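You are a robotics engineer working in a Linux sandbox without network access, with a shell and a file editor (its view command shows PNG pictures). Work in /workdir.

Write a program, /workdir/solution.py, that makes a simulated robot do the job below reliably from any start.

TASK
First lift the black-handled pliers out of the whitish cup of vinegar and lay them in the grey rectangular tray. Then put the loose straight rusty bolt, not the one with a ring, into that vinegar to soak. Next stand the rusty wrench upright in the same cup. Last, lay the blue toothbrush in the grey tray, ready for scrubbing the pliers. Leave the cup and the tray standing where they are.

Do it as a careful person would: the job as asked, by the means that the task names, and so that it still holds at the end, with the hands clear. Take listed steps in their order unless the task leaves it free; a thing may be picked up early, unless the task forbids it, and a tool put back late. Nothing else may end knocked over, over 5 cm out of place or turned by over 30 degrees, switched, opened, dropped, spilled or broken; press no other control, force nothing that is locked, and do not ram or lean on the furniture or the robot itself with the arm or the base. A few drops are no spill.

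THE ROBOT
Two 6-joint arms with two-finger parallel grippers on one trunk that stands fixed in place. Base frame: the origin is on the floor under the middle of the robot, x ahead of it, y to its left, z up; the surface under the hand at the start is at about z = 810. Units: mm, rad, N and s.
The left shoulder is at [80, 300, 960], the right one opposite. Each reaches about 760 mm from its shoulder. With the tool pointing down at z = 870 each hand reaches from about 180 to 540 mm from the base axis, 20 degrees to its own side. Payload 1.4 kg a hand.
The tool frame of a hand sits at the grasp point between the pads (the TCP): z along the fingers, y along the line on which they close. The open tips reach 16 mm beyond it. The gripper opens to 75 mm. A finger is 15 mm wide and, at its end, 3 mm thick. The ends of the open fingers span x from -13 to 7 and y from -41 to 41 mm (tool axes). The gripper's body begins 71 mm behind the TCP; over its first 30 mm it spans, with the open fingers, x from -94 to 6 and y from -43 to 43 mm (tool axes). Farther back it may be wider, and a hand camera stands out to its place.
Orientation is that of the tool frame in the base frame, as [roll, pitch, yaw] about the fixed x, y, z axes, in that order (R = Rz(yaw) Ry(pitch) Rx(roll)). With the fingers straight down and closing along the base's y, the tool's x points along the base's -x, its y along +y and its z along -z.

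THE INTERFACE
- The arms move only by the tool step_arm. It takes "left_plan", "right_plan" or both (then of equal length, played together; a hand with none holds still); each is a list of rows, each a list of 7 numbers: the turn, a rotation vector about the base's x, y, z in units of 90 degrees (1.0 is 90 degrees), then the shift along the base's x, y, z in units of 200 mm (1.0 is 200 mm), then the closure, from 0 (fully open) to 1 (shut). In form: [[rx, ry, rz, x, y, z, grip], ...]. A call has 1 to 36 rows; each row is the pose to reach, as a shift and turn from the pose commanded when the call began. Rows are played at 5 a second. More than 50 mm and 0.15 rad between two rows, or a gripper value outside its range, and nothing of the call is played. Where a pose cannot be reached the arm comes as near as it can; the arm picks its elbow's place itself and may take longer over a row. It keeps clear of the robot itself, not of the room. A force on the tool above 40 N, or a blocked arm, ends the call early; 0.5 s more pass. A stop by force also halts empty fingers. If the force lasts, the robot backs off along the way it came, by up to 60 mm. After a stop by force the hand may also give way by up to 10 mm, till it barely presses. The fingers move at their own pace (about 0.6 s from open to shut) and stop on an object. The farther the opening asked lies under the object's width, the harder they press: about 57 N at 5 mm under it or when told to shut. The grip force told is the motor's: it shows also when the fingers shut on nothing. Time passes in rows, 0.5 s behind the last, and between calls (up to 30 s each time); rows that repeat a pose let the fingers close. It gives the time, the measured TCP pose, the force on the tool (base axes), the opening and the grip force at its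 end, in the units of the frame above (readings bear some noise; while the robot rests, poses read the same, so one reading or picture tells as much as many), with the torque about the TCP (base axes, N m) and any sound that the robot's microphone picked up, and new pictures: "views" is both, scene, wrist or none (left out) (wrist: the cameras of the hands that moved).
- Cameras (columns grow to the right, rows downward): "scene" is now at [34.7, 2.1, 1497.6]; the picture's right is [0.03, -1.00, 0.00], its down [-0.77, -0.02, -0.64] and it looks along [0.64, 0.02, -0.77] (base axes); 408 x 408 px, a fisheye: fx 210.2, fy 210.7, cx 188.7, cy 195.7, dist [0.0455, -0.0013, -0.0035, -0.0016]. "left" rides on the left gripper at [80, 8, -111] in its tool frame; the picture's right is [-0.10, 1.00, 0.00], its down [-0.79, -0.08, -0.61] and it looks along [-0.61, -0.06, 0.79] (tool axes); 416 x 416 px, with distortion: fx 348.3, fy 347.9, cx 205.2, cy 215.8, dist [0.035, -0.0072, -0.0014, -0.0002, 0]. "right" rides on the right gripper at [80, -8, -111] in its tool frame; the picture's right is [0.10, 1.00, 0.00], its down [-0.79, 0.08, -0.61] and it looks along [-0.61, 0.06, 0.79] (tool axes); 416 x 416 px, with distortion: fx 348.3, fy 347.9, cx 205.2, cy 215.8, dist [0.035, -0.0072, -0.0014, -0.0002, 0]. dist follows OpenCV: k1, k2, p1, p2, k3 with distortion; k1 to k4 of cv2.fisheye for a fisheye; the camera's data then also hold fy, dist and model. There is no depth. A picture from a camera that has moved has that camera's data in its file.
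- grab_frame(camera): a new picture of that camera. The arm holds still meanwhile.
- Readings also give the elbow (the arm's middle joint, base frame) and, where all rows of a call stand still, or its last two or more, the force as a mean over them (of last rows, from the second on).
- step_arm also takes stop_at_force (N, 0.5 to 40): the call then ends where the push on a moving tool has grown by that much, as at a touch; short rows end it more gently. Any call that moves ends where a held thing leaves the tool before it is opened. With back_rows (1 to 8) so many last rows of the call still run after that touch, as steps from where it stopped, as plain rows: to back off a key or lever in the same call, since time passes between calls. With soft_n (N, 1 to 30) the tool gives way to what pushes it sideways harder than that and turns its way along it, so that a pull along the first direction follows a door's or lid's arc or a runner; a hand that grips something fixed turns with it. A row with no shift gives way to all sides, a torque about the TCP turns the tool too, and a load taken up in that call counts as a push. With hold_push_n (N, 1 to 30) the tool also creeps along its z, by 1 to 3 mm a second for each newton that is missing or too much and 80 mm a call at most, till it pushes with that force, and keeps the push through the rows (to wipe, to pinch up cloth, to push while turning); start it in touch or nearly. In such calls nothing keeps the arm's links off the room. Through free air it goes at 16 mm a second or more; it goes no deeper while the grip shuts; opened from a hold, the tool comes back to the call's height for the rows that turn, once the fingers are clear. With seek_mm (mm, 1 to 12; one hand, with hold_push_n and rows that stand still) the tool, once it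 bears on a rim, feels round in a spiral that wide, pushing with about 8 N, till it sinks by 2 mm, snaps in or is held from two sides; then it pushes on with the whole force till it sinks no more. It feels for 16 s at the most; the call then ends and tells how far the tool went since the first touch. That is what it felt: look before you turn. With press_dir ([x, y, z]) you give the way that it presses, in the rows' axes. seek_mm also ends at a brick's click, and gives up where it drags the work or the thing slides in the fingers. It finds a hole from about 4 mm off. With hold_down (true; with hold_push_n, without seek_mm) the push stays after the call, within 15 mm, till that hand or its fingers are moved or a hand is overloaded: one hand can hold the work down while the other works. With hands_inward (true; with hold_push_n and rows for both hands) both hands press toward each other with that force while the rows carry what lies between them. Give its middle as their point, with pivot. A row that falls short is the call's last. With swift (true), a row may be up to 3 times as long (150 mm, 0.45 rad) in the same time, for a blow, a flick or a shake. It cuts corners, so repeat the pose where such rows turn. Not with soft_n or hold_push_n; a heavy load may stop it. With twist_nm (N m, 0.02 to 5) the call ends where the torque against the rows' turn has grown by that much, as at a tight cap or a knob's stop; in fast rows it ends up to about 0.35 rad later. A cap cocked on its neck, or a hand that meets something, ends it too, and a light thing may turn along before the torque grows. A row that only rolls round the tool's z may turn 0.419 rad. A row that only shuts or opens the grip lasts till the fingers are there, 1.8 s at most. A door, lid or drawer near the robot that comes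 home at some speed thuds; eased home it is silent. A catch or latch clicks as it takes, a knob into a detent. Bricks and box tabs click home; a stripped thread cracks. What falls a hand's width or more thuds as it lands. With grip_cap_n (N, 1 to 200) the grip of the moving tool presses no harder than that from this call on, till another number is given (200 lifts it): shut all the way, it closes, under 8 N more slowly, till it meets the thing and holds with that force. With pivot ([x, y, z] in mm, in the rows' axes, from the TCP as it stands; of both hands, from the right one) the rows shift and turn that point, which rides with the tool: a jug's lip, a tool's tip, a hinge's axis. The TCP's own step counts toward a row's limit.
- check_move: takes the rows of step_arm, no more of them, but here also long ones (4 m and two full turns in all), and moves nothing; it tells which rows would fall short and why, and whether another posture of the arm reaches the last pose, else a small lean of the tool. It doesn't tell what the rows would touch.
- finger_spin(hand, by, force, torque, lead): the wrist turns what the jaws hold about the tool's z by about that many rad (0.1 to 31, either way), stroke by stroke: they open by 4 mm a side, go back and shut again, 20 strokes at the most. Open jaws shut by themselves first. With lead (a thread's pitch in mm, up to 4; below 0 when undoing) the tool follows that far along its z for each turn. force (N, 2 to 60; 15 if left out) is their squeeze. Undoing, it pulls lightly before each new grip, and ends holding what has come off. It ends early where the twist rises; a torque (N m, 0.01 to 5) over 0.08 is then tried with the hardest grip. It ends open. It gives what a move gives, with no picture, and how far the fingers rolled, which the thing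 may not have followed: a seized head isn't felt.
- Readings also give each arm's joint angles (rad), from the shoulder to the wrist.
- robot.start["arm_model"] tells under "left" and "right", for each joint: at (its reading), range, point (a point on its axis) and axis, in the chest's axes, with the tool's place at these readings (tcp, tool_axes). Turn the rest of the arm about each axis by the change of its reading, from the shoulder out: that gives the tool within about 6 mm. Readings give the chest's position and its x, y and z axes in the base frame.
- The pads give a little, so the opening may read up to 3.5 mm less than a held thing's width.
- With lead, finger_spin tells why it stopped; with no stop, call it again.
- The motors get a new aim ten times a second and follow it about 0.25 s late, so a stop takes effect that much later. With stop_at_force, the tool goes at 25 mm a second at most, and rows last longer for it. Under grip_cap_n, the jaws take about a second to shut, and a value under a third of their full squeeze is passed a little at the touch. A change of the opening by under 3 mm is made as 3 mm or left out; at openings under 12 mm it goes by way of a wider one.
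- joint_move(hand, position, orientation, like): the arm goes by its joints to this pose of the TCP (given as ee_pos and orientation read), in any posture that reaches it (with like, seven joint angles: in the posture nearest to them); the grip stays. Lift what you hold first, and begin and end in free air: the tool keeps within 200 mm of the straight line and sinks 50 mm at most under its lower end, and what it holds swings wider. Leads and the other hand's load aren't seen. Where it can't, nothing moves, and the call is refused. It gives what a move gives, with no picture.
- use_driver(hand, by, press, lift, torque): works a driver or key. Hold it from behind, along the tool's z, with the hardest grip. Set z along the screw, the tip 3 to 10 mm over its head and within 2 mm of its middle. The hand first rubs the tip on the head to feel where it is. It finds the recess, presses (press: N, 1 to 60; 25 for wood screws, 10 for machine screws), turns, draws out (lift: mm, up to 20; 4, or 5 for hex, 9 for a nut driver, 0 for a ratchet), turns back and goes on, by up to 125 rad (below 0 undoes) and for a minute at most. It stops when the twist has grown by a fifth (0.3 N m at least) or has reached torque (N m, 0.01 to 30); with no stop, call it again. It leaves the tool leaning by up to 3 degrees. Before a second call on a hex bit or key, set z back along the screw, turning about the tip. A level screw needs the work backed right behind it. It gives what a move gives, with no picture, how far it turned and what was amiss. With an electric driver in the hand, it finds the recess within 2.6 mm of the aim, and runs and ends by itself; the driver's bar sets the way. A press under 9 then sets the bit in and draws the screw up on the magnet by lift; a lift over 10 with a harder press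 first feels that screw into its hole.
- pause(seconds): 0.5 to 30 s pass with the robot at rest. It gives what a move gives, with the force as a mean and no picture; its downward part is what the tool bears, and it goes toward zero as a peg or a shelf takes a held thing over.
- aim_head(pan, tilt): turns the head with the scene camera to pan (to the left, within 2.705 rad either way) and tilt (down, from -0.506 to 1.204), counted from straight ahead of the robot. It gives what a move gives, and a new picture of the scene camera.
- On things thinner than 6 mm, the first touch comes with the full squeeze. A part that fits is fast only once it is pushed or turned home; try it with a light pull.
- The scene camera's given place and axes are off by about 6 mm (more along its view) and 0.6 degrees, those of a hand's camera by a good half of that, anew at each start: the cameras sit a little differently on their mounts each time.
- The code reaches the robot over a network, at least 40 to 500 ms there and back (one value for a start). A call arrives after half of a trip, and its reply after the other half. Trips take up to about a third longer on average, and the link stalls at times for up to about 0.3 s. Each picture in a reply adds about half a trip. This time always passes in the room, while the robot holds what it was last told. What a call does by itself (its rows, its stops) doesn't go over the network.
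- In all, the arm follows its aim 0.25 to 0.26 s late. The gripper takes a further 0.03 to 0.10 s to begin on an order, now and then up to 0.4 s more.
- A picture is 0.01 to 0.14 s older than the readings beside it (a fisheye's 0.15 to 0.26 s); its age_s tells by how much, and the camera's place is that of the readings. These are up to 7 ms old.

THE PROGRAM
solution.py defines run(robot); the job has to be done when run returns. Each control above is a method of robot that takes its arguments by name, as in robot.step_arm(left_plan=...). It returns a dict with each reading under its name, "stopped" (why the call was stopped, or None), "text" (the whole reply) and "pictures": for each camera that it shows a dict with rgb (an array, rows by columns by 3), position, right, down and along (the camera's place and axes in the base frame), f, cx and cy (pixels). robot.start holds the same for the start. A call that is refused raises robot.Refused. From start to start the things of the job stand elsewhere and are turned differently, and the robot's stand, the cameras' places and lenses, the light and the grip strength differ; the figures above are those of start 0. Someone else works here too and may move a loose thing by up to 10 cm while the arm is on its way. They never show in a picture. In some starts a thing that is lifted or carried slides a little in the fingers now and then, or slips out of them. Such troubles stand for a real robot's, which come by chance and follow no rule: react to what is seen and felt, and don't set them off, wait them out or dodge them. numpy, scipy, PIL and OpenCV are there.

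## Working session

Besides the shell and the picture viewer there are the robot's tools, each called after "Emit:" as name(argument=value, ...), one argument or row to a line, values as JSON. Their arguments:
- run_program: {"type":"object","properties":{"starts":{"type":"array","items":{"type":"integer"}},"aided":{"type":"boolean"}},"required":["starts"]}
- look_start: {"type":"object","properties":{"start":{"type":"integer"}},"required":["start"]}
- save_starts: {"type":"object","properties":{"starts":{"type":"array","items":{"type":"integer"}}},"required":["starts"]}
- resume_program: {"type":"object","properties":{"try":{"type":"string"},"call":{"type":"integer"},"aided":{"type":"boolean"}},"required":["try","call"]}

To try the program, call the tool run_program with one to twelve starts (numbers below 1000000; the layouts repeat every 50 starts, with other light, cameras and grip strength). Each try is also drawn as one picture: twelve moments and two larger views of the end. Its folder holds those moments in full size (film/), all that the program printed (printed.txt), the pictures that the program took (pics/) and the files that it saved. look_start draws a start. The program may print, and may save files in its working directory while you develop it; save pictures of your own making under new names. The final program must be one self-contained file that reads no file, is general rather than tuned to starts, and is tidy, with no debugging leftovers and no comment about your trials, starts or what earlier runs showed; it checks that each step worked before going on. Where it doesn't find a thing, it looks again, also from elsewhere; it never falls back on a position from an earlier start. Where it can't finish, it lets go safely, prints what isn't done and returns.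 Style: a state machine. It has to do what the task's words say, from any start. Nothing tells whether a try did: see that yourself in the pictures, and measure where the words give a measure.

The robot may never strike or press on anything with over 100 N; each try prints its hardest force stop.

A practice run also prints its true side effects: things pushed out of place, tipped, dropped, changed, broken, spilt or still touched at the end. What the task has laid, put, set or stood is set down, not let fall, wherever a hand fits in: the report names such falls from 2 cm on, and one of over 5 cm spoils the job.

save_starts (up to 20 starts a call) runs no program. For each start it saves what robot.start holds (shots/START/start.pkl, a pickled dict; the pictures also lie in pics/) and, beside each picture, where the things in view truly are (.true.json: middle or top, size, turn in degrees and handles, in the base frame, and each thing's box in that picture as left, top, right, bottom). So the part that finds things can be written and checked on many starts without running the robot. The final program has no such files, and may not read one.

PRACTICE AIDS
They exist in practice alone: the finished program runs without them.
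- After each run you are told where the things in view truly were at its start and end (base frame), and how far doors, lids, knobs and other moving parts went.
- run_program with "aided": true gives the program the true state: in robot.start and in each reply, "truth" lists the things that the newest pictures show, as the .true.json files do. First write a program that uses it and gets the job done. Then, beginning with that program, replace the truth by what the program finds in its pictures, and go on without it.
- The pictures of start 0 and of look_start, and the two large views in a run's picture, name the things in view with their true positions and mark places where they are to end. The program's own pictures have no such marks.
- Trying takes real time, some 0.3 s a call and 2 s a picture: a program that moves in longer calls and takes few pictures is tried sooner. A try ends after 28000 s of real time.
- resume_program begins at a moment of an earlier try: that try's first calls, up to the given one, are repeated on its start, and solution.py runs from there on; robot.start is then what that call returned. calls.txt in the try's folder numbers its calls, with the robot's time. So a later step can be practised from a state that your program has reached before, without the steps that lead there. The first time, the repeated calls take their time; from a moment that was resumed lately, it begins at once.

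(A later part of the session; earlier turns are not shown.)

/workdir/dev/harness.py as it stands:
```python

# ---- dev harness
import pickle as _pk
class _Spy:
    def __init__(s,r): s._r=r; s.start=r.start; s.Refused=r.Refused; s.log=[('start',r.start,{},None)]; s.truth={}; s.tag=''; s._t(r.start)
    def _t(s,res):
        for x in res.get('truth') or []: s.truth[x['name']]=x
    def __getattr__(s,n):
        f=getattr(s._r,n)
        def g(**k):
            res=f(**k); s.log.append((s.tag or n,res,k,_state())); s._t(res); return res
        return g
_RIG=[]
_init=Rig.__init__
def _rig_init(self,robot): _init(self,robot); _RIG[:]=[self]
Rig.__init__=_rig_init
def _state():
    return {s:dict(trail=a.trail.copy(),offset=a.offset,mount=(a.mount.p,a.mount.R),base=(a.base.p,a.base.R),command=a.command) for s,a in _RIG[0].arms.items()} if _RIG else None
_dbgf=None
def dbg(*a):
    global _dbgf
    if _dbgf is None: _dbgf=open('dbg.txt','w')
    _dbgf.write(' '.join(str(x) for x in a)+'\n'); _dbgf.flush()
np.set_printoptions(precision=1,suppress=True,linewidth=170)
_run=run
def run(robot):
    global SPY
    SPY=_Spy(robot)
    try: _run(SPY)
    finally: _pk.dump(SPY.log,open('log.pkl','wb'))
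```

```bash
cd /workdir && wc -l src/*.py dev/*.py && cat dev/build.sh && cat src/10_geometry.py src/20_camera.py src/25_hand.py
```

```text
   174 src/10_geometry.py
    75 src/20_camera.py
    56 src/25_hand.py
   194 src/30_arm.py
   109 src/40_calibration.py
   117 src/50_shapes.py
    90 src/55_vision.py
    95 src/60_room.py
   350 src/70_planning.py
    13 dev/_a.py
    21 dev/a1.py
    38 dev/ba.py
    32 dev/ba2.py
    33 dev/ba3.py
    40 dev/calx.py
    16 dev/cam.py
    21 dev/fr.py
    30 dev/harness.py
    17 dev/kin0.py
    33 dev/off.py
    18 dev/show.py
   786 dev/sol.py
    14 dev/t_survey.py
    14 dev/tri.py
    22 dev/x_sweep.py
   109 dev/xlib.py
  2517 total
#!/bin/bash
# build.sh [extra files...]: src parts + extras + harness
cd /workdir
if [ "$1" = final ]; then cat src/*.py > solution.py; exit; fi
cat src/*.py > dev/sol.py
cat src/*.py "$@" dev/harness.py > solution.py
python3 -m py_compile solution.py
import itertools
import math
from dataclasses import dataclass

import cv2
import numpy as np
from scipy.ndimage import maximum_filter
from scipy.optimize import least_squares
from scipy.spatial.distance import cdist
from scipy.spatial.transform import Rotation

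# ---------------------------------------------------------------- geometry
# Lengths are mm and angles rad. Most functions take stacks of arguments.

DEG = math.pi / 180
TABLE = 810.0
SIDES = ("left", "right")
EX, EY, EZ = np.eye(3)


class Trouble(Exception):
    """A step did not work out; the state machine decides what follows."""


def norm(v):
    return np.linalg.norm(v, axis=-1)


def unit(v):
    return v / np.maximum(norm(v), 1e-9)[..., None]


def wrap(angle):
    return (angle + math.pi) % (2 * math.pi) - math.pi


def vec(x, y, z):
    return np.stack(np.broadcast_arrays(x, y, z), -1).astype(float)


def heading(angle):
    return vec(np.cos(angle), np.sin(angle), 0.0)


def about(axis, angle):
    """Rotation matrices about coordinate axis 0, 1 or 2."""
    i, j = (axis + 1) % 3, (axis + 2) % 3
    R = np.zeros(np.shape(angle) + (3, 3))
    R[..., axis, axis] = 1
    R[..., i, i] = R[..., j, j] = np.cos(angle)
    R[..., j, i] = np.sin(angle)
    R[..., i, j] = -np.sin(angle)
    return R


def turn(rotvec):
    rotvec = np.array(rotvec, float)
    return Rotation.from_rotvec(rotvec.reshape(-1, 3)).as_matrix().reshape(rotvec.shape + (3,))


def turn_of(R):
    return Rotation.from_matrix(R.reshape(-1, 3, 3)).as_rotvec().reshape(R.shape[:-1])


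def flipped(R):
    return np.swapaxes(R, -1, -2)


def apply(R, v):
    return (R @ np.asarray(v, float)[..., None])[..., 0]


def grid(*axes):
    """Every combination of the given values, as one flat array per axis."""
    return [a.ravel() for a in np.meshgrid(*[np.asarray(a, float) for a in axes], indexing="ij")]


@dataclass
class Pose:
    """A frame, or a stack of frames: its origin p and its axes, the columns of R."""
    p: np.ndarray
    R: np.ndarray

    def __post_init__(self):
        shape = np.broadcast_shapes(np.shape(self.p)[:-1], self.R.shape[:-2])
        self.p = np.broadcast_to(np.asarray(self.p, float), shape + (3,))
        self.R = np.broadcast_to(self.R, shape + (3, 3))

    def __matmul__(self, other):
        return Pose(self.p + apply(self.R, other.p), self.R @ other.R)

    def __getitem__(self, index):
        return Pose(self.p[index], self.R[index])

    def inverse(self):
        return Pose(-apply(flipped(self.R), self.p), flipped(self.R))

    def shifted(self, by):
        return Pose(self.p + by, self.R)

    def carry(self, points):
        """Points (n, 3) given in this frame, as (..., n, 3) in the outer one."""
        return self.p[..., None, :] + points @ flipped(self.R)

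    def towards(self, other, share):
        share = np.asarray(share, float)[..., None]
        swing = turn_of(other.R @ flipped(self.R))
        return Pose(self.p + (other.p - self.p) * share, turn(swing * share) @ self.R)

    @property
    def yaw(self):
        return np.arctan2(self.R[..., 1, 0], self.R[..., 0, 0])


def lying(x, y, yaw, z=TABLE):
    return Pose(vec(x, y, z), about(2, yaw))


def tool_axes(azimuth, tilt, roll=0.0):
    """Fingers tilted from straight down towards the azimuth, then rolled."""
    return about(2, azimuth) @ about(1, math.pi - np.asarray(tilt)) @ about(2, roll)


# -------------------------------------------------------------- kinematics
# The joints are: swivel, shoulder, elbow, wrist pitch, wrist yaw, roll.

FOOT = {"left": vec(60, 300, 960), "right": vec(60, -300, 960)}
SHOULDER, UPPER_ARM, FOREARM, ELBOW_SET, WRIST = 20.0, 264.0, 252.2, 0.2404, 73.1
WRIST_TO_TCP = vec(44.0, 0, 167.3)
JOINT_LOW = np.array([-2.4, -1.45, ELBOW_SET + 0.2, -1.49, -1.49, -2.02])
JOINT_HIGH = np.array([2.4, 2.0, 2.95, 1.49, 1.49, 2.02])


def chain(side, q):
    """The tool pose, and the places of shoulder, elbow, wrist pitch and wrist centre."""
    swivel = about(2, q[..., 0])
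    bend = q[..., 1] + q[..., 2]
    pitch = swivel @ about(1, bend + q[..., 3])
    shoulder = FOOT[side] + SHOULDER * swivel[..., 0]
    elbow = shoulder + UPPER_ARM * (swivel @ about(1, q[..., 1]))[..., 2]
    wrist = elbow + FOREARM * (swivel @ about(1, bend - ELBOW_SET))[..., 2]
    centre = wrist + WRIST * pitch[..., 2]
    R = pitch @ about(0, q[..., 4]) @ about(2, q[..., 5])
    return Pose(centre + R @ WRIST_TO_TCP, R), np.stack([shoulder, elbow, wrist, centre], -2)


def forward(side, q):
    return chain(side, q)[0]


def inverse(side, pose):
    """The joints for a tool pose. One out of reach comes back with an overstretched elbow."""
    centre = pose.p - pose.R @ WRIST_TO_TCP - FOOT[side]
    swivel = np.arctan2(centre[..., 1], centre[..., 0])
    M = about(2, -swivel) @ pose.R
    pitch = np.arctan2(M[..., 0, 2], M[..., 2, 2]) % (2 * math.pi)
    out = norm(centre[..., :2]) - SHOULDER - WRIST * np.sin(pitch)
    up = centre[..., 2] - WRIST * np.cos(pitch)
    cosine = (out ** 2 + up ** 2 - UPPER_ARM ** 2 - FOREARM ** 2) / (2 * UPPER_ARM * FOREARM)
    bend = np.arccos(np.clip(cosine, -1, 1))
    shoulder = np.arctan2(out, up) - np.arctan2(FOREARM * np.sin(bend),
                                                UPPER_ARM + FOREARM * np.cos(bend))
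    beyond = np.maximum(cosine - 1, 0)
    return np.stack([swivel, shoulder, bend + ELBOW_SET - beyond, pitch - shoulder - bend - ELBOW_SET,
                     -np.arcsin(np.clip(M[..., 1, 2], -1, 1)),
                     np.arctan2(M[..., 1, 0], M[..., 1, 1])], -1)


def bearing(side, point):
    """The direction in which an arm reaches for a point."""
    d = point - FOOT[side]
    return np.arctan2(d[..., 1], d[..., 0])


# ----------------------------------------------------------------- cameras

def sample(image, uv):
    """Bilinear samples of a float image at pixels (..., 2); 0 outside it."""
    flat = np.asarray(uv, np.float32).reshape(-1, 2)
    padded = np.zeros((len(flat) // 1024 + 1, 1024, 2), np.float32)
    padded.reshape(-1, 2)[:len(flat)] = flat
    values = cv2.remap(image, padded, None, cv2.INTER_LINEAR)
    return values.reshape((-1,) + image.shape[2:])[:len(flat)].reshape(uv.shape[:-1] + image.shape[2:])


def blur(image, sigma):
    return cv2.GaussianBlur(image, (0, 0), sigma)


class View:
    """A hand camera's picture, with its lens and its pose (x right, y down, z along)."""

    def __init__(self, name, picture):
        self.name = name
        self.rgb = np.asarray(picture["rgb"], np.float32)
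        self.focal = np.array([picture["f"], picture.get("fy", picture["f"])])
        self.centre = np.array([picture["cx"], picture["cy"]])
        self.dist = np.zeros(5)
        given = picture.get("dist", ())
        self.dist[:len(given)] = given
        axes = np.array([picture["right"], picture["down"], picture["along"]], float).T
        self.told = self.pose = Pose(picture["position"], turn(turn_of(axes)))
        self.motors = self.trail = None
        self.free = np.ones(self.rgb.shape[:2], np.float32)
        self.blurred = {}

    def tones(self, softness):
        """The logarithm of the picture, blurred to the given softness."""
        if softness not in self.blurred:
            self.blurred[softness] = blur(np.log(self.rgb + 8), 0.7 * softness)
        return self.blurred[softness]

    def pixels(self, local):
        xy, k = local[..., :2] / np.maximum(local[..., 2:], 1e-3), self.dist
        r2 = np.minimum((xy ** 2).sum(-1, keepdims=True), 2.0)
        bent = xy * (1 + r2 * (k[0] + r2 * (k[1] + r2 * k[4])))
        slant = k[[3, 2]]
        bent += 2 * np.clip(xy @ slant, -0.01, 0.01)[..., None] * xy + r2 * slant
        return bent * self.focal + self.centre

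    def project(self, points):
        return self.pixels((points - self.pose.p) @ self.pose.R)

    def local_rays(self, uv):
        K = np.array([[self.focal[0], 0, self.centre[0]], [0, self.focal[1], self.centre[1]], [0, 0, 1]])
        xy = cv2.undistortPoints(np.asarray(uv, float).reshape(-1, 1, 2), K, self.dist)
        return unit(vec(xy[:, 0, 0], xy[:, 0, 1], 1.0))

    def sees(self, points):
        """Whether points fall into the part of the picture that the gripper leaves free."""
        return sample(self.free, self.project(points)) > 0.99


class Chart:
    """A level rectangle as a raster, with x down the rows and y along them."""

    def __init__(self, low, high, step, z=TABLE):
        self.low, self.step = np.array(low[:2], float), step
        x, y = (np.arange(low[i], high[i], step) for i in (0, 1))
        self.points = vec(x[:, None], y[None, :], z)

    def place(self, column, row):
        return vec(self.low[0] + row * self.step, self.low[1] + column * self.step, self.points[0, 0, 2])


def hit_table(origin, rays):
    return origin + rays * ((TABLE - origin[..., 2]) / rays[..., 2])[..., None]


# ---------------------------------------------------------------- the hand

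FULL_OPENING = 75.0
# A finger, from its end to its root: z, the x of its back edge, its thickness.
FINGER = np.array([(16, -4.5, 2.4), (0, -13, 4.6), (-11, -21, 7), (-18, -28, 10),
                   (-38, -46, 18), (-58, -73, 24)])
FINGER_FRONT = 6.5
FINGER_APEX = vec(6.5, 39.6, 16.0)     # of an open finger, as its camera sees it


def finger_corners(opening, sign):
    """The corners of a finger's cross-sections, (sections, 4, 3), in the tool frame."""
    z, back, thickness = FINGER.T[:, :, None]
    x = np.hstack([back, back, 0 * z + FINGER_FRONT, 0 * z + FINGER_FRONT])
    return vec(x, sign * (opening / 2 + thickness * [0, 0.6, 1, 0]), z)


def box_points(low, high, step):
    """Points on the faces of a box."""
    points = vec(*grid(*[np.linspace(a, b, math.ceil((b - a) / step) + 1) for a, b in zip(low, high)]))
    return points[(np.isclose(points, low) | np.isclose(points, high)).any(-1)]


def mask_hand(view, tool, opening, margin=4):
    """Marks what the gripper at this tool pose hides from its own camera."""
    solids = [box_points((-94, -60, -100), (6, 60, -62), 200)]
    for sign in (1, -1):
        corners = finger_corners(opening, sign)
        solids += [corners[i:i + 2].reshape(-1, 3) for i in range(len(corners) - 1)]
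    hidden = np.zeros(view.free.shape, np.uint8)
    for solid in solids:
        outline = cv2.convexHull(view.project(tool.carry(solid)).astype(np.int32))
        cv2.fillConvexPoly(hidden, outline, 1)
        cv2.polylines(hidden, [outline], True, 1, 2 * margin)
    view.free = 1 - hidden.astype(np.float32)


def finger_points(opening):
    """Points along the edges of both fingers, from the ends to the roots."""
    z = np.arange(16, -57, -6.0)
    back, thickness = (np.interp(-z, -FINGER[:, 0], FINGER[:, i]) for i in (1, 2))
    edges = [(FINGER_FRONT, 0), (FINGER_FRONT, thickness), (back, 0.6 * thickness)]
    return np.stack([vec(x, sign * (opening / 2 + y), z) for x, y in edges for sign in (1, -1)], 1).reshape(-1, 3)


def balls(points, radius):
    return np.c_[points, np.broadcast_to(radius, len(points))]


# The gripper's body, its motor, and the camera on its bracket.
PALM = np.vstack([balls(box_points((-84, -36, -92), (-4, 36, -70), 20), 11),
                  balls(vec(-44, 0, [-115, -140, -167]), 33),
                  balls(vec([15, 38, 58], 0, [-100, -108, -112]), 18),
                  balls(vec(80, [-8, 8], -118), 26)])
```

```bash
cd /workdir && cat src/30_arm.py src/40_calibration.py
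```

```text
# -------------------------------------------------------------------- arms

STIFFNESS = np.array([80, 80, 80, 10, 10, 10]) * 1e3       # N mm per rad
FRICTION = np.array([0.15, 0.6, 0.4, 0.3, 0.27, 0.27]) * DEG  # how far each joint trails its command
PLAY = np.array([0.15, 0.06, 0.04, 0.0, 0.11, 0.04]) * DEG   # how far each link trails its motor
FLEX = np.array([0, 0.1, 0.11, 0.47, 0, 0]) * DEG            # per N m of the arm's own weight
LEVER = np.array([550, 550, 400, 240, 170, 60])             # rough mm at the fingers per rad
SPEED = {"fast": 34.0, "carry": 24.0, "slow": 9.0}          # mm per row


def weight_torque(q):
    """What the arm's own weight does to each joint, in N m."""
    bend = q[..., 1] + q[..., 2]
    wrist = 1.46 * np.sin(bend + q[..., 3])
    elbow = wrist + 5.2 * np.sin(bend - ELBOW_SET)
    return np.stack([0 * bend, elbow + 8.3 * np.sin(q[..., 1]), elbow, wrist, 0 * bend, 0 * bend], -1)


class Arm:
    """One arm, moved in true joint angles: the motors' readings plus their calibrated errors."""

    def __init__(self, rig, side):
        self.rig, self.side = rig, side
        self.offset, self.base = np.zeros(6), Pose(np.zeros(3), np.eye(3))
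        self.lens = View(side, rig.reply["pictures"][side])
        self.mount = self.told_mount = self.read_pose().inverse() @ self.lens.told
        mask_hand(self.lens, self.read_pose(), FULL_OPENING, margin=14)
        self.command = self.motors
        self.trail = np.zeros(6)      # the way each joint moved last
        self.trim = np.zeros(6)       # sag that the load model does not explain
        self.closure = 0.0
        self.held = None              # the item in the fingers
        self.hold = None              # its pose in the tool frame

    def read_pose(self):
        reply = self.rig.reply
        return Pose(reply[f"{self.side}_ee_pos"],
                    Rotation.from_euler("xyz", reply[f"{self.side}_orientation"]).as_matrix())

    def bias(self, q, trail=0.0):
        """How far the true joint angles lie beyond the readings."""
        return self.offset + FLEX * weight_torque(q) - PLAY * trail

    @property
    def motors(self):
        return inverse(self.side, self.read_pose())

    @property
    def joints(self):
        motors = self.motors
        return motors + self.bias(motors, self.trail)

    def tool(self, q):
        return self.base @ forward(self.side, q)

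    def solve(self, pose):
        return inverse(self.side, self.base.inverse() @ pose)

    @property
    def pose(self):
        return self.tool(self.joints)

    @property
    def opening(self):
        return self.rig.reply[f"{self.side}_opening"]

    @property
    def squeeze(self):
        return self.rig.reply[f"{self.side}_grasp_force"]

    def slack(self, q):
        """How far the joints are from their limits; below 0 they cannot be reached."""
        motors = q - self.bias(q)
        margin = np.minimum(motors - JOINT_LOW, JOINT_HIGH - motors)
        margin[..., 2] = np.minimum(margin[..., 2], q[..., 2] - JOINT_LOW[2])
        return margin.min(-1)

    def sag(self, q):
        """The extra command that carries the load."""
        height = forward(self.side, q).p[..., None, 2]
        rise = forward(self.side, q[..., None, :] + 1e-4 * np.eye(6)).p[..., 2] - height
        return (self.held.weight if self.held else 0) * rise / 1e-4 / STIFFNESS

    def send(self, commands, **options):
        """Plays motor commands, one per row. Raises Trouble if the robot stops them."""
        while len(commands):
            rows, commands = commands[:36], commands[36:]
            start, poses = forward(self.side, self.command), forward(self.side, rows)
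            plan = np.c_[turn_of(poses.R @ start.R.T) / (90 * DEG), (poses.p - start.p) / 200,
                         np.full(len(rows), self.closure)]
            reply = self.rig.step(**{f"{self.side}_plan": plan.tolist()}, **options)
            self.command = rows[-1]
            if reply["stopped"]:
                self.command = self.motors
                self.trail, self.trim = np.zeros(6), np.zeros(6)
                raise Trouble(f"the {self.side} arm {reply['stopped']}")

    def spaced(self, path, step):
        """A joint path cut into steps of at most so many mm, slower at both ends."""
        poses = forward(self.side, path)
        swing = norm(turn_of(poses.R[1:] @ flipped(poses.R[:-1])))
        length = np.r_[0, np.cumsum(np.maximum(norm(np.diff(poses.p, axis=0)), swing * 310) + 1e-6)]
        count = math.ceil(length[-1] / step) + 1
        strides = np.minimum(1, 0.5 * np.minimum(np.arange(count) + 1, count - np.arange(count)))
        marks = np.cumsum(strides) / strides.sum() * length[-1]
        return np.stack([np.interp(marks, length, path[:, j]) for j in range(6)], -1)

    def follow(self, path, speed="carry"):
        """Moves along a joint path, making up for the load and the joints' friction."""
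        here = self.joints
        path = self.spaced(np.vstack([here, path]), SPEED[speed])
        trails = []
        for move in np.diff(np.vstack([here, path]), axis=0):
            self.trail = np.clip(self.trail + np.clip(move * LEVER / 0.7, -1, 1), -1, 1)
            trails.append(self.trail)
        trails = np.array(trails)
        self.ease_into(path - self.bias(path, trails) + self.sag(path) + self.trim + FRICTION * trails)

    def ease_into(self, commands):
        """Sends commands, with rows put in wherever a step would be too long."""
        commands = np.vstack([self.command, np.clip(commands, JOINT_LOW - 0.035, JOINT_HIGH + 0.035)])
        poses = forward(self.side, commands)
        swing = norm(turn_of(poses.R[1:] @ flipped(poses.R[:-1])))
        parts = np.ceil(np.maximum(norm(np.diff(poses.p, axis=0)) / 46, swing / 0.14) + 1e-6).astype(int)
        self.send(np.vstack([np.linspace(a, b, n + 1)[1:] for a, b, n in zip(commands, commands[1:], parts)]))

    def settle(self, goal, within=2.0, tries=4):
        """Corrects the command until the fingers rest at the goal pose."""
        q = self.solve(goal)
        for _ in range(tries):
            if norm(self.pose.p - goal.p) <= within:
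                break
            before, error = self.motors, q - self.joints
            error[np.abs(error) * LEVER < within / 2] = 0
            push, lag = np.sign(error), self.command - before - self.sag(q) - self.trim
            breakaway = np.clip(FRICTION - push * lag, 0.1 * FRICTION, 2 * FRICTION)
            self.ease_into(np.array([self.command + 0.8 * error + push * breakaway] * 2))
            self.trail = np.clip(self.trail + (self.motors - before) / (0.15 * DEG), -1, 1)
            if self.held:
                self.trim = np.clip(self.trim + 0.4 * error, -1.5 * DEG, 1.5 * DEG)

    def line(self, goal, start=None):
        """The joint path that takes the tool straight to a pose."""
        start = self.pose if start is None else start
        span = max(norm(goal.p - start.p), 200 * norm(turn_of(goal.R @ start.R.T)))
        return self.solve(start.towards(goal, np.linspace(0, 1, int(span / 5) + 2)))

    def glide(self, goal, speed="slow"):
        path = self.line(goal)
        if self.slack(path[1:]).min() < -0.12:
            raise Trouble(f"the {self.side} arm cannot go straight there")
        self.follow(path, speed)

    def grip(self, opening, rows=4, **options):
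        self.closure = float(np.clip(1 - opening / FULL_OPENING, 0, 1))
        self.send(np.array([self.command] * rows), **options)

    def camera_pose(self, motors, trail):
        return self.tool(motors + self.bias(motors, trail)) @ self.mount

    def links(self, q):
        """Balls that fill the upper arm, the forearm and the wrist."""
        knots = chain(self.side, q)[1] @ self.base.R.T + self.base.p
        share = np.linspace(0.2, 1, 5)[:, None]
        centres = np.concatenate([knots[..., i, None, :] * (1 - share) + knots[..., i + 1, None, :] * share
                                  for i in range(3)], -2)
        return centres, np.full(centres.shape[-2], 40.0)

    def look(self):
        view = View(self.side, self.rig.robot.grab_frame(camera=self.side)["pictures"][self.side])
        view.motors, view.trail = inverse(self.side, view.told @ self.told_mount.inverse()), self.trail
        view.pose = self.camera_pose(view.motors, view.trail)
        mask_hand(view, view.pose @ self.mount.inverse(), self.opening)
        return view


class Rig:
    """The robot: its arms and its latest readings."""

    def __init__(self, robot):
        self.robot, self.reply = robot, robot.start
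        self.arms = {side: Arm(self, side) for side in SIDES}

    def step(self, **arguments):
        try:
            self.reply = self.robot.step_arm(**arguments)
        except self.robot.Refused as refusal:
            raise Trouble(f"a move was refused: {refusal}") from None
        return self.reply

    def other(self, arm):
        return next(a for a in self.arms.values() if a is not arm)


# ------------------------------------------------------------- calibration
# The joints read up to some degrees off, and arms and cameras sit a little off their mounts.
# All this is fitted so that the grain of the table lands in the same place from every view.

EXPECTED_ERROR = np.r_[np.array([0.3, 1.2, 0.8, 3, 3, 4]) * DEG,    # joints
                       3, 3, 4, np.full(3, 0.35 * DEG),             # camera
                       6, 4, 4, np.array([0.5, 0.8, 0.01]) * DEG]   # arm


def nudge(six):
    return Pose(six[:3], turn(six[3:]))


def finger_tips(views, tool):
    """Where a hand's camera sees its two open fingertips, which stay dark in every picture."""
    grey = np.sort([view.rgb.mean(-1) for view in views], 0)[-2]
    tips = []
    for expected in views[0].project(tool.carry(FINGER_APEX * [[1, 1, 1], [1, -1, 1]])):
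        corner = expected.astype(int) - 36
        patch = cv2.resize(grey[corner[1]:, corner[0]:][:80, :72], None, fx=4, fy=4)
        dark = patch < np.percentile(patch, [4, 75]).mean()
        _, labels, stats, _ = cv2.connectedComponentsWithStats(dark.astype(np.uint8))
        rows, columns = np.nonzero(labels == 1 + stats[1:, cv2.CC_STAT_AREA].argmax())
        apex = columns[rows < rows.min() + 12].mean(), rows.min()
        tips.append(corner + (np.array(apex) - 1.5) / 4)
    return np.array(tips)


def grain_features(view, step):
    """Distinctive spots of the table top: their places, their rays and what they look like."""
    chart = Chart((240, -720), (1000, 720), step)
    reach = norm(chart.points - view.pose.p)
    height = view.pose.p[2] - TABLE
    usable = view.sees(chart.points) & (reach < 2.3 * height) & (reach < 2.2 * step * view.focal[0])
    if usable.sum() < 2000:
        return None
    grey = sample(view.rgb.mean(-1), view.project(chart.points))
    weight = usable.astype(np.float32)
    shade = blur(grey * weight, 25) / np.maximum(blur(weight, 25), 1e-3)
    flat = np.where(usable, np.clip(128 + 260 * (grey / np.maximum(shade, 1) - 1), 0, 255), 128)
    inner = cv2.erode(usable.astype(np.uint8), np.ones((9, 9), np.uint8))
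    spots, looks = cv2.SIFT_create(2500, contrastThreshold=0.012).detectAndCompute(flat.astype(np.uint8), inner)
    if len(spots) < 20:
        return None
    places = chart.place(*np.array([spot.pt for spot in spots]).T - 0.25)
    return places, unit((places - view.pose.p) @ view.pose.R), looks


def shared_rays(first, second, within):
    """The rays of the spots that two views have in common."""
    (places_a, rays_a, looks_a), (places_b, rays_b, looks_b) = first, second
    gap = (looks_a ** 2).sum(1)[:, None] + (looks_b ** 2).sum(1) - 2 * looks_a @ looks_b.T
    gap[cdist(places_a, places_b) > within] = 1e9
    best, runner_up = np.partition(gap, 1, axis=1)[:, :2].T
    a = np.flatnonzero((best < 0.55 * runner_up) & (best < 300 ** 2))
    b = gap.argmin(1)[a]
    if len(a) < 12:
        return None
    _, agree = cv2.findHomography(places_a[a, :2], places_b[b, :2], cv2.RANSAC, 1.5)
    keep = np.flatnonzero(agree) if agree is not None else []
    if len(keep) < 10:
        return None
    keep = keep[::len(keep) // 60 + 1]
    return rays_a[a[keep]], rays_b[b[keep]]


def calibrate_arms(rig, views):
    """Fits both arms to their sweep pictures. Returns the typical mismatch left, in mm."""
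    features = [grain_features(view, 1.0) for view in views]
    pairs = [(i, j, shared_rays(features[i], features[j], 70))
             for i, j in itertools.combinations(range(len(views)), 2) if features[i] and features[j]]
    pairs = [(i, j, rays) for i, j, rays in pairs if rays]
    for side in SIDES:
        if sum(side in (views[i].name, views[j].name) for i, j, _ in pairs) < 6:
            raise Trouble(f"the {side} camera sees too little of the table")
    index = np.hstack([np.repeat([[i], [j]], len(rays[0]), 1) for i, j, rays in pairs])
    local = np.hstack([rays for _, _, rays in pairs])
    tip_rays = {}
    for side, arm in rig.arms.items():
        own = [view for view in views if view.name == side]
        tip_rays[side] = own[0].local_rays(finger_tips(own, own[0].pose @ arm.mount.inverse()))

    def adopt(x):
        for arm, errors in zip(rig.arms.values(), x.reshape(2, -1) * EXPECTED_ERROR):
            foot = Pose(FOOT[arm.side], np.eye(3))
            arm.offset, arm.mount = errors[:6], arm.told_mount @ nudge(errors[6:12])
            arm.base = foot @ nudge(errors[12:]) @ foot.inverse()

    def mismatch():
        cameras = [rig.arms[view.name].camera_pose(view.motors, view.trail) for view in views]
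        cameras = Pose(np.array([c.p for c in cameras]), np.array([c.R for c in cameras]))[index]
        spots = hit_table(cameras.p, apply(cameras.R, local))
        return (spots[0] - spots[1])[:, :2]

    def residuals(x):
        adopt(x)
        gaps = mismatch()
        parts = [x, 0.5 * (gaps / (1 + (gaps ** 2).sum(1, keepdims=True)) ** 0.25).ravel()]
        for side, arm in rig.arms.items():
            seen = unit(arm.mount.inverse().carry(FINGER_APEX * [[1, 1, 1], [1, -1, 1]]))
            parts.append((seen - tip_rays[side]).ravel() / 0.0012)
        return np.concatenate(parts)

    adopt(least_squares(residuals, np.zeros(2 * len(EXPECTED_ERROR)), max_nfev=20).x)
    for view in views:
        view.pose = rig.arms[view.name].camera_pose(view.motors, view.trail)
    return np.median(norm(mismatch()))
```

```bash
cd /workdir && cat src/50_shapes.py src/55_vision.py
```

```text
# ------------------------------------------------------------------ shapes
# A thing is known by points of its outline. At each of them the colour should change in a
# known way from inside to outside. The colours below weigh the logarithms of R, G and B.

RUST = np.array([2.0, -2.0, -0.6]) / 0.75
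BLUE = np.array([-1.0, 0.0, 1.0]) / 0.35
BLACK = np.array([-0.5, -0.3, -0.2]) / 0.55
WHITE = np.array([0.2, 0.3, 0.5]) / 0.12


def edges(points, outward, along, width, height, colour):
    """One part of an outline: a row for each point, on a core of elliptic cross-section."""
    count = len(points)
    return np.hstack([np.broadcast_to(np.reshape(a, (-1, n)), (count, n)) for a, n in
                      ((points, 3), (unit(outward), 3), (along, 3), (width, 1), (height, 1), (colour, 3))])


def flanks(colour, stations, step=5.0):
    """Both sides of a rod, given by stations (x, y, half width, half height)."""
    stations = np.array(stations, float)
    length = np.r_[0, np.cumsum(norm(np.diff(stations[:, :2], axis=0)))]
    marks = np.linspace(0, length[-1], math.ceil(length[-1] / step) + 1)
    x, y, width, height = (np.interp(marks, length, column) for column in stations.T)
    along = unit(np.gradient(vec(x, y, 0), axis=0))
    return [edges(vec(x, y, 0), sign * np.cross(EZ, along), along, width, height, colour) for sign in (1, -1)]


def knob(colour, x, y, width, height, degrees):
    """A rounded end, seen in the given directions from its middle."""
    outward = heading(np.array(degrees) * DEG)
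    return edges(vec(x, y, np.zeros(len(outward))), outward, np.zeros(3), width, height, colour)


def rim(half_length, half_width, radius, z, count):
    """The thin bright rim of a vessel: a rectangle with rounded corners."""
    angle = np.arange(0.5, 720) * 0.5 * DEG
    ring = np.sign(heading(angle)) * [half_length - radius, half_width - radius, 0] + radius * heading(angle)
    ring = np.vstack([ring, ring[:1]])
    outer, inner = flanks(WHITE, np.c_[ring[:, :2], np.full((len(ring), 2), 1.2)],
                          norm(np.diff(ring, axis=0)).sum() / count)
    outer[:, 2] = inner[:, 2] = z
    return [np.vstack(halves) for halves in zip(np.array_split(outer, 4), np.array_split(inner, 4))]


class Shape:
    """An outline in parts that count equally, and the frame's pose when the thing lies."""

    def __init__(self, parts, height=0.0, slope=0.0, period=2 * math.pi):
        rows = np.vstack(parts)
        self.points, self.outward, self.along = rows[:, :3], rows[:, 3:6], rows[:, 6:9]
        self.width, self.height, self.colour = rows[:, 9], rows[:, 10], rows[:, 11:]
        self.weight = np.concatenate([np.full(len(part), 1 / len(part)) for part in parts]) / len(parts)
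        radius = np.maximum(np.minimum(self.width, self.height), 1)
        centres = self.points + self.outward * np.maximum(self.width - radius, 0)[:, None]
        self.solid = balls(centres, radius)[np.unique(np.rint(centres / 5), axis=0, return_index=True)[1]]
        self.rest = Pose(EZ * height, about(1, slope))
        self.period = period          # the turn after which it looks the same
        self.is_rim = period < 2 * math.pi

    def at(self, x, y, yaw, floor=TABLE):
        return lying(x, y, yaw, floor) @ self.rest


def handle(sign, upto=9):
    stations = [(-76, 25, 3.8, 3.8), (-65, 27.5, 4, 4), (-52, 29.5, 4.6, 4.6), (-40, 29, 5, 5),
                (-28, 25, 5, 5), (-16, 18, 5, 5), (-8, 13, 4.5, 4.5)]
    return flanks(BLACK, np.array(stations[:upto]) * [1, sign, 1, 1], 4.0)


def handle_end(sign):
    return knob(BLACK, -76, 25 * sign, 3.8, 3.8, (150, 180, 210))


BOLT = Shape([*flanks(RUST, [(-28, 0, 5, 5), (39, 0, 5, 5)]), knob(RUST, 40.5, 0, 2, 5, (-8, 0, 8)),
              np.vstack([knob(RUST, -36.5, 0, 12, 12, (-90, 90)), knob(RUST, -36, 0, 6.5, 12, (175, 185))])],
             height=8.4, slope=5.2 * DEG)
EYE_BOLT = Shape([*flanks(RUST, [(-5, 0, 3.5, 3.5), (39, 0, 3.5, 3.5)]), knob(RUST, 40.5, 0, 2, 3.5, (-8, 0, 8)),
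                  knob(RUST, -26.5, 0, 16, 4, range(45, 316, 27))], height=4)
WRENCH = Shape([*flanks(RUST, [(-58, 0, 6, 2.5), (52, 0, 7, 2.5)], 7.0),
                knob(RUST, -75, 0, 12, 6, range(60, 301, 30)),
                np.vstack([knob(RUST, 72, 0, 14.5, 4, (-120, -90, -60, 60, 90, 120)),
                           knob(-RUST, 80, 0, 6, 0, (-90, 90, 180))])], height=4)
BRUSH = Shape([*flanks(BLUE, [(-69, 0, 7, 5.5), (-50, 0, 7.4, 5.8), (-2, 0, 5.8, 5)]),
               np.vstack([knob(BLUE, -71, 0, 2, 0, (175, 185)), knob(BLUE, 0, 0, 2, 0, (-5, 5))]),
               np.vstack([*flanks(WHITE, [(10, 0, 4.6, 4), (50, 0, 3.8, 3), (66, 0, 6.2, 3), (88, 0, 6.2, 3)]),
                          knob(WHITE, 89, 0, 6, 3, (-40, 0, 40)), knob(WHITE, -88, 0, 7, 5, range(90, 271, 45))])],
              height=6)
PLIERS = Shape([np.vstack(handle(1)), np.vstack(handle(-1)), np.vstack([handle_end(1), handle_end(-1)]),
                np.vstack(flanks(BLACK, [(10, 0, 8, 4), (22, 0, 10, 4.5), (34, 0, 9, 4.5), (74, 0, 2.5, 2)]))],
               height=5.5)
HANDLES = Shape([np.vstack(handle(sign, upto)) for sign in (1, -1) for upto in (2, 5)]
                + [handle_end(1), handle_end(-1)])

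CUP_HEIGHT, CUP_RADIUS, CUP_FLOOR_RADIUS = 134.0, 45.5, 33.0
TRAY_HEIGHT, TRAY_HALF = 45.0, np.array([120.0, 65.0])
CUP = Shape(rim(CUP_RADIUS - 1.2, CUP_RADIUS - 1.2, CUP_RADIUS - 1.2, CUP_HEIGHT - 1.2, 40), period=0.01)
TRAY = Shape(rim(*TRAY_HALF - 1.6, 18, TRAY_HEIGHT - 1.2, 56), period=math.pi)


@dataclass(eq=False)
class Item:
    """A thing to be moved. A grip is (x from, x to, width there, flip, cost); see grasp()."""
    name: str
    shape: Shape
    goal: str
    weight: float      # N
    grips: tuple
    sure: float        # the match from which it counts as found


THE_PLIERS = Item("pliers", PLIERS, "tray", 1.5, ((14, 22, 19, 0, 0), (14, 22, 19, math.pi, 0)), 0.6)
THE_BOLT = Item("bolt", BOLT, "cup", 0.5, ((-25, -23, 10, math.pi, 0), (31, 34, 10, 0, 3)), 0.78)
THE_WRENCH = Item("wrench", WRENCH, "cup", 0.8, ((46, 49, 14, 0, 0), (-55, -53, 12, math.pi, 2)), 0.65)
THE_BRUSH = Item("toothbrush", BRUSH, "tray", 0.2, ((-25, -8, 13, 0, 0), (-25, -8, 13, math.pi, 0)), 0.55)
ITEMS = (THE_PLIERS, THE_BOLT, THE_WRENCH, THE_BRUSH)


# ------------------------------------------------------------------ vision

RANDOM = np.random.default_rng(0)


def outline_match(shape, poses, view, softness=1.0):
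    """How well each outline point shows in a view (-1 to 1), and whether it is in sight."""
    eye = apply(flipped(poses.R), view.pose.p - poses.p)[..., None, :]
    pixel = norm(shape.points - eye)[..., None] / view.focal[0]
    ray = unit(shape.points - eye)
    along = unit(shape.along - (shape.along * ray).sum(-1, keepdims=True) * ray)
    normal = unit(shape.outward - sum((shape.outward * axis).sum(-1, keepdims=True) * axis for axis in (ray, along)))
    radius = np.hypot(shape.width * (normal * shape.outward).sum(-1), shape.height * normal[..., 2])[..., None]
    margin = 1.8 * softness * pixel
    inner = np.maximum(radius - margin, 0)
    spots = [view.project(poses.carry(shape.points + normal * r)) for r in (inner, np.maximum(radius, margin / 2) + margin)]
    inside, outside = (sample(view.tones(softness), uv) for uv in spots)
    seen = np.minimum(*(sample(view.free, uv) for uv in spots))
    return np.tanh(((inside - outside) * shape.colour).sum(-1)), seen


def match(shape, poses, views, softness=1.0):
    """The mean match of a shape at each pose. What no view shows counts as a poor match."""
    matches, seen = np.array([outline_match(shape, poses, view, softness) for view in views]).swapaxes(0, 1)
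    return (((matches * seen).sum(0) + 0.05) / (seen.sum(0) + 0.15)) @ shape.weight / 0.9


def fit(shape, views, pose_of, guess, spread, tries=200):
    """The parameters near a guess at which pose_of puts the shape where the views show it."""
    best, spread = np.array(guess, float), np.array(spread, float)
    for softness, count in zip((3, 2.5, 2, 1.5, 1, 1, 1, 1), (3, 2, 1, 1, 1, 1, 1, 1)):
        trial = np.vstack([best, best + spread * RANDOM.uniform(-1, 1, (count * tries, len(best)))])
        scores = match(shape, pose_of(*trial.T), views, softness)
        best, spread = trial[scores.argmax()], spread * 0.55
    return best, scores.max()


def clearest(views, shape, pose, count=3):
    """The few views that show a shape at this pose largest."""
    points = pose.carry(shape.points)
    size = [view.sees(points).mean() ** 2 * view.focal[0] / norm(view.pose.p - pose.p) for view in views]
    return [views[i] for i in np.argsort(size)[::-1][:count]]


def edge_evidence(shape, views, chart, sectors):
    """For each outward direction, how much every spot of a chart looks like the shape's edge."""
    colour = shape.colour[0].astype(np.float32)
    evidence, seen = np.zeros((sectors,) + chart.points.shape[:2], np.float32), 0.3
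    for view in views:
        uv = view.project(chart.points)
        steepness = (view.pose.p[2] - chart.points[..., 2]) / norm(chart.points - view.pose.p)
        weight = cv2.erode(sample(view.free, uv), np.ones((5, 5))) * steepness.astype(np.float32) ** 2
        tone = blur(sample(view.tones(1.0), uv) @ colour, 0.6)
        seen = seen + weight
        for k in range(sectors // 2):
            dx, dy, _ = 1.8 * heading(2 * math.pi * k / sectors)
            ahead, behind = (cv2.warpAffine(tone, np.array([[1, 0, s * dy], [0, 1, s * dx]]), tone.shape[::-1])
                             for s in (-1, 1))
            if shape.is_rim:
                evidence[[k, k + sectors // 2]] += weight * (np.tanh(tone - ahead) + np.tanh(tone - behind))
            else:
                evidence[[k, k + sectors // 2]] += weight * np.tanh([behind - ahead, ahead - behind])
    return maximum_filter(evidence / seen, (1, 2, 2))


def survey(shape, views, low, high, count=5):
    """The most promising places (x, y, yaw) of a lying shape within a rectangle of the table."""
    main = (shape.colour == shape.colour[0]).all(1)
    outward, step, sectors = shape.outward[main], 2.0, 24
    outline = shape.points[main] + outward * shape.width[main, None] * (not shape.is_rim)
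    reach = norm(outline[:, :2]).max()
    border = int(reach / step) + 2
    chart = Chart(np.subtract(low, border * step), np.add(high, border * step), step,
                  TABLE + shape.rest.p[2] + outline[0, 2])
    evidence = edge_evidence(shape, views, chart, sectors)
    rows, columns = np.array(evidence.shape[1:]) - 2 * border
    top, top_yaw = np.full((rows, columns), -1.0), np.zeros((rows, columns))
    for yaw in np.arange(0, shape.period, 5 / reach):
        cells = np.rint(outline @ about(2, yaw).T / step).astype(int) + border
        sector = np.rint((np.arctan2(outward[:, 1], outward[:, 0]) + yaw) * sectors / (2 * math.pi))
        score = np.zeros((rows, columns), np.float32)
        for (i, j, _), k, weight in zip(cells, sector.astype(int) % sectors, shape.weight[main]):
            score = cv2.scaleAdd(evidence[k, i:i + rows, j:j + columns], weight, score)
        top_yaw[score > top] = yaw
        top = np.maximum(top, score)
    peaks = np.argwhere((top == maximum_filter(top, 21)) & (top > 0))
    peaks = peaks[np.argsort(-top[tuple(peaks.T)])[:count]]
    return [(*chart.points[i + border, j + border, :2], top_yaw[i, j]) for i, j in peaks]
```

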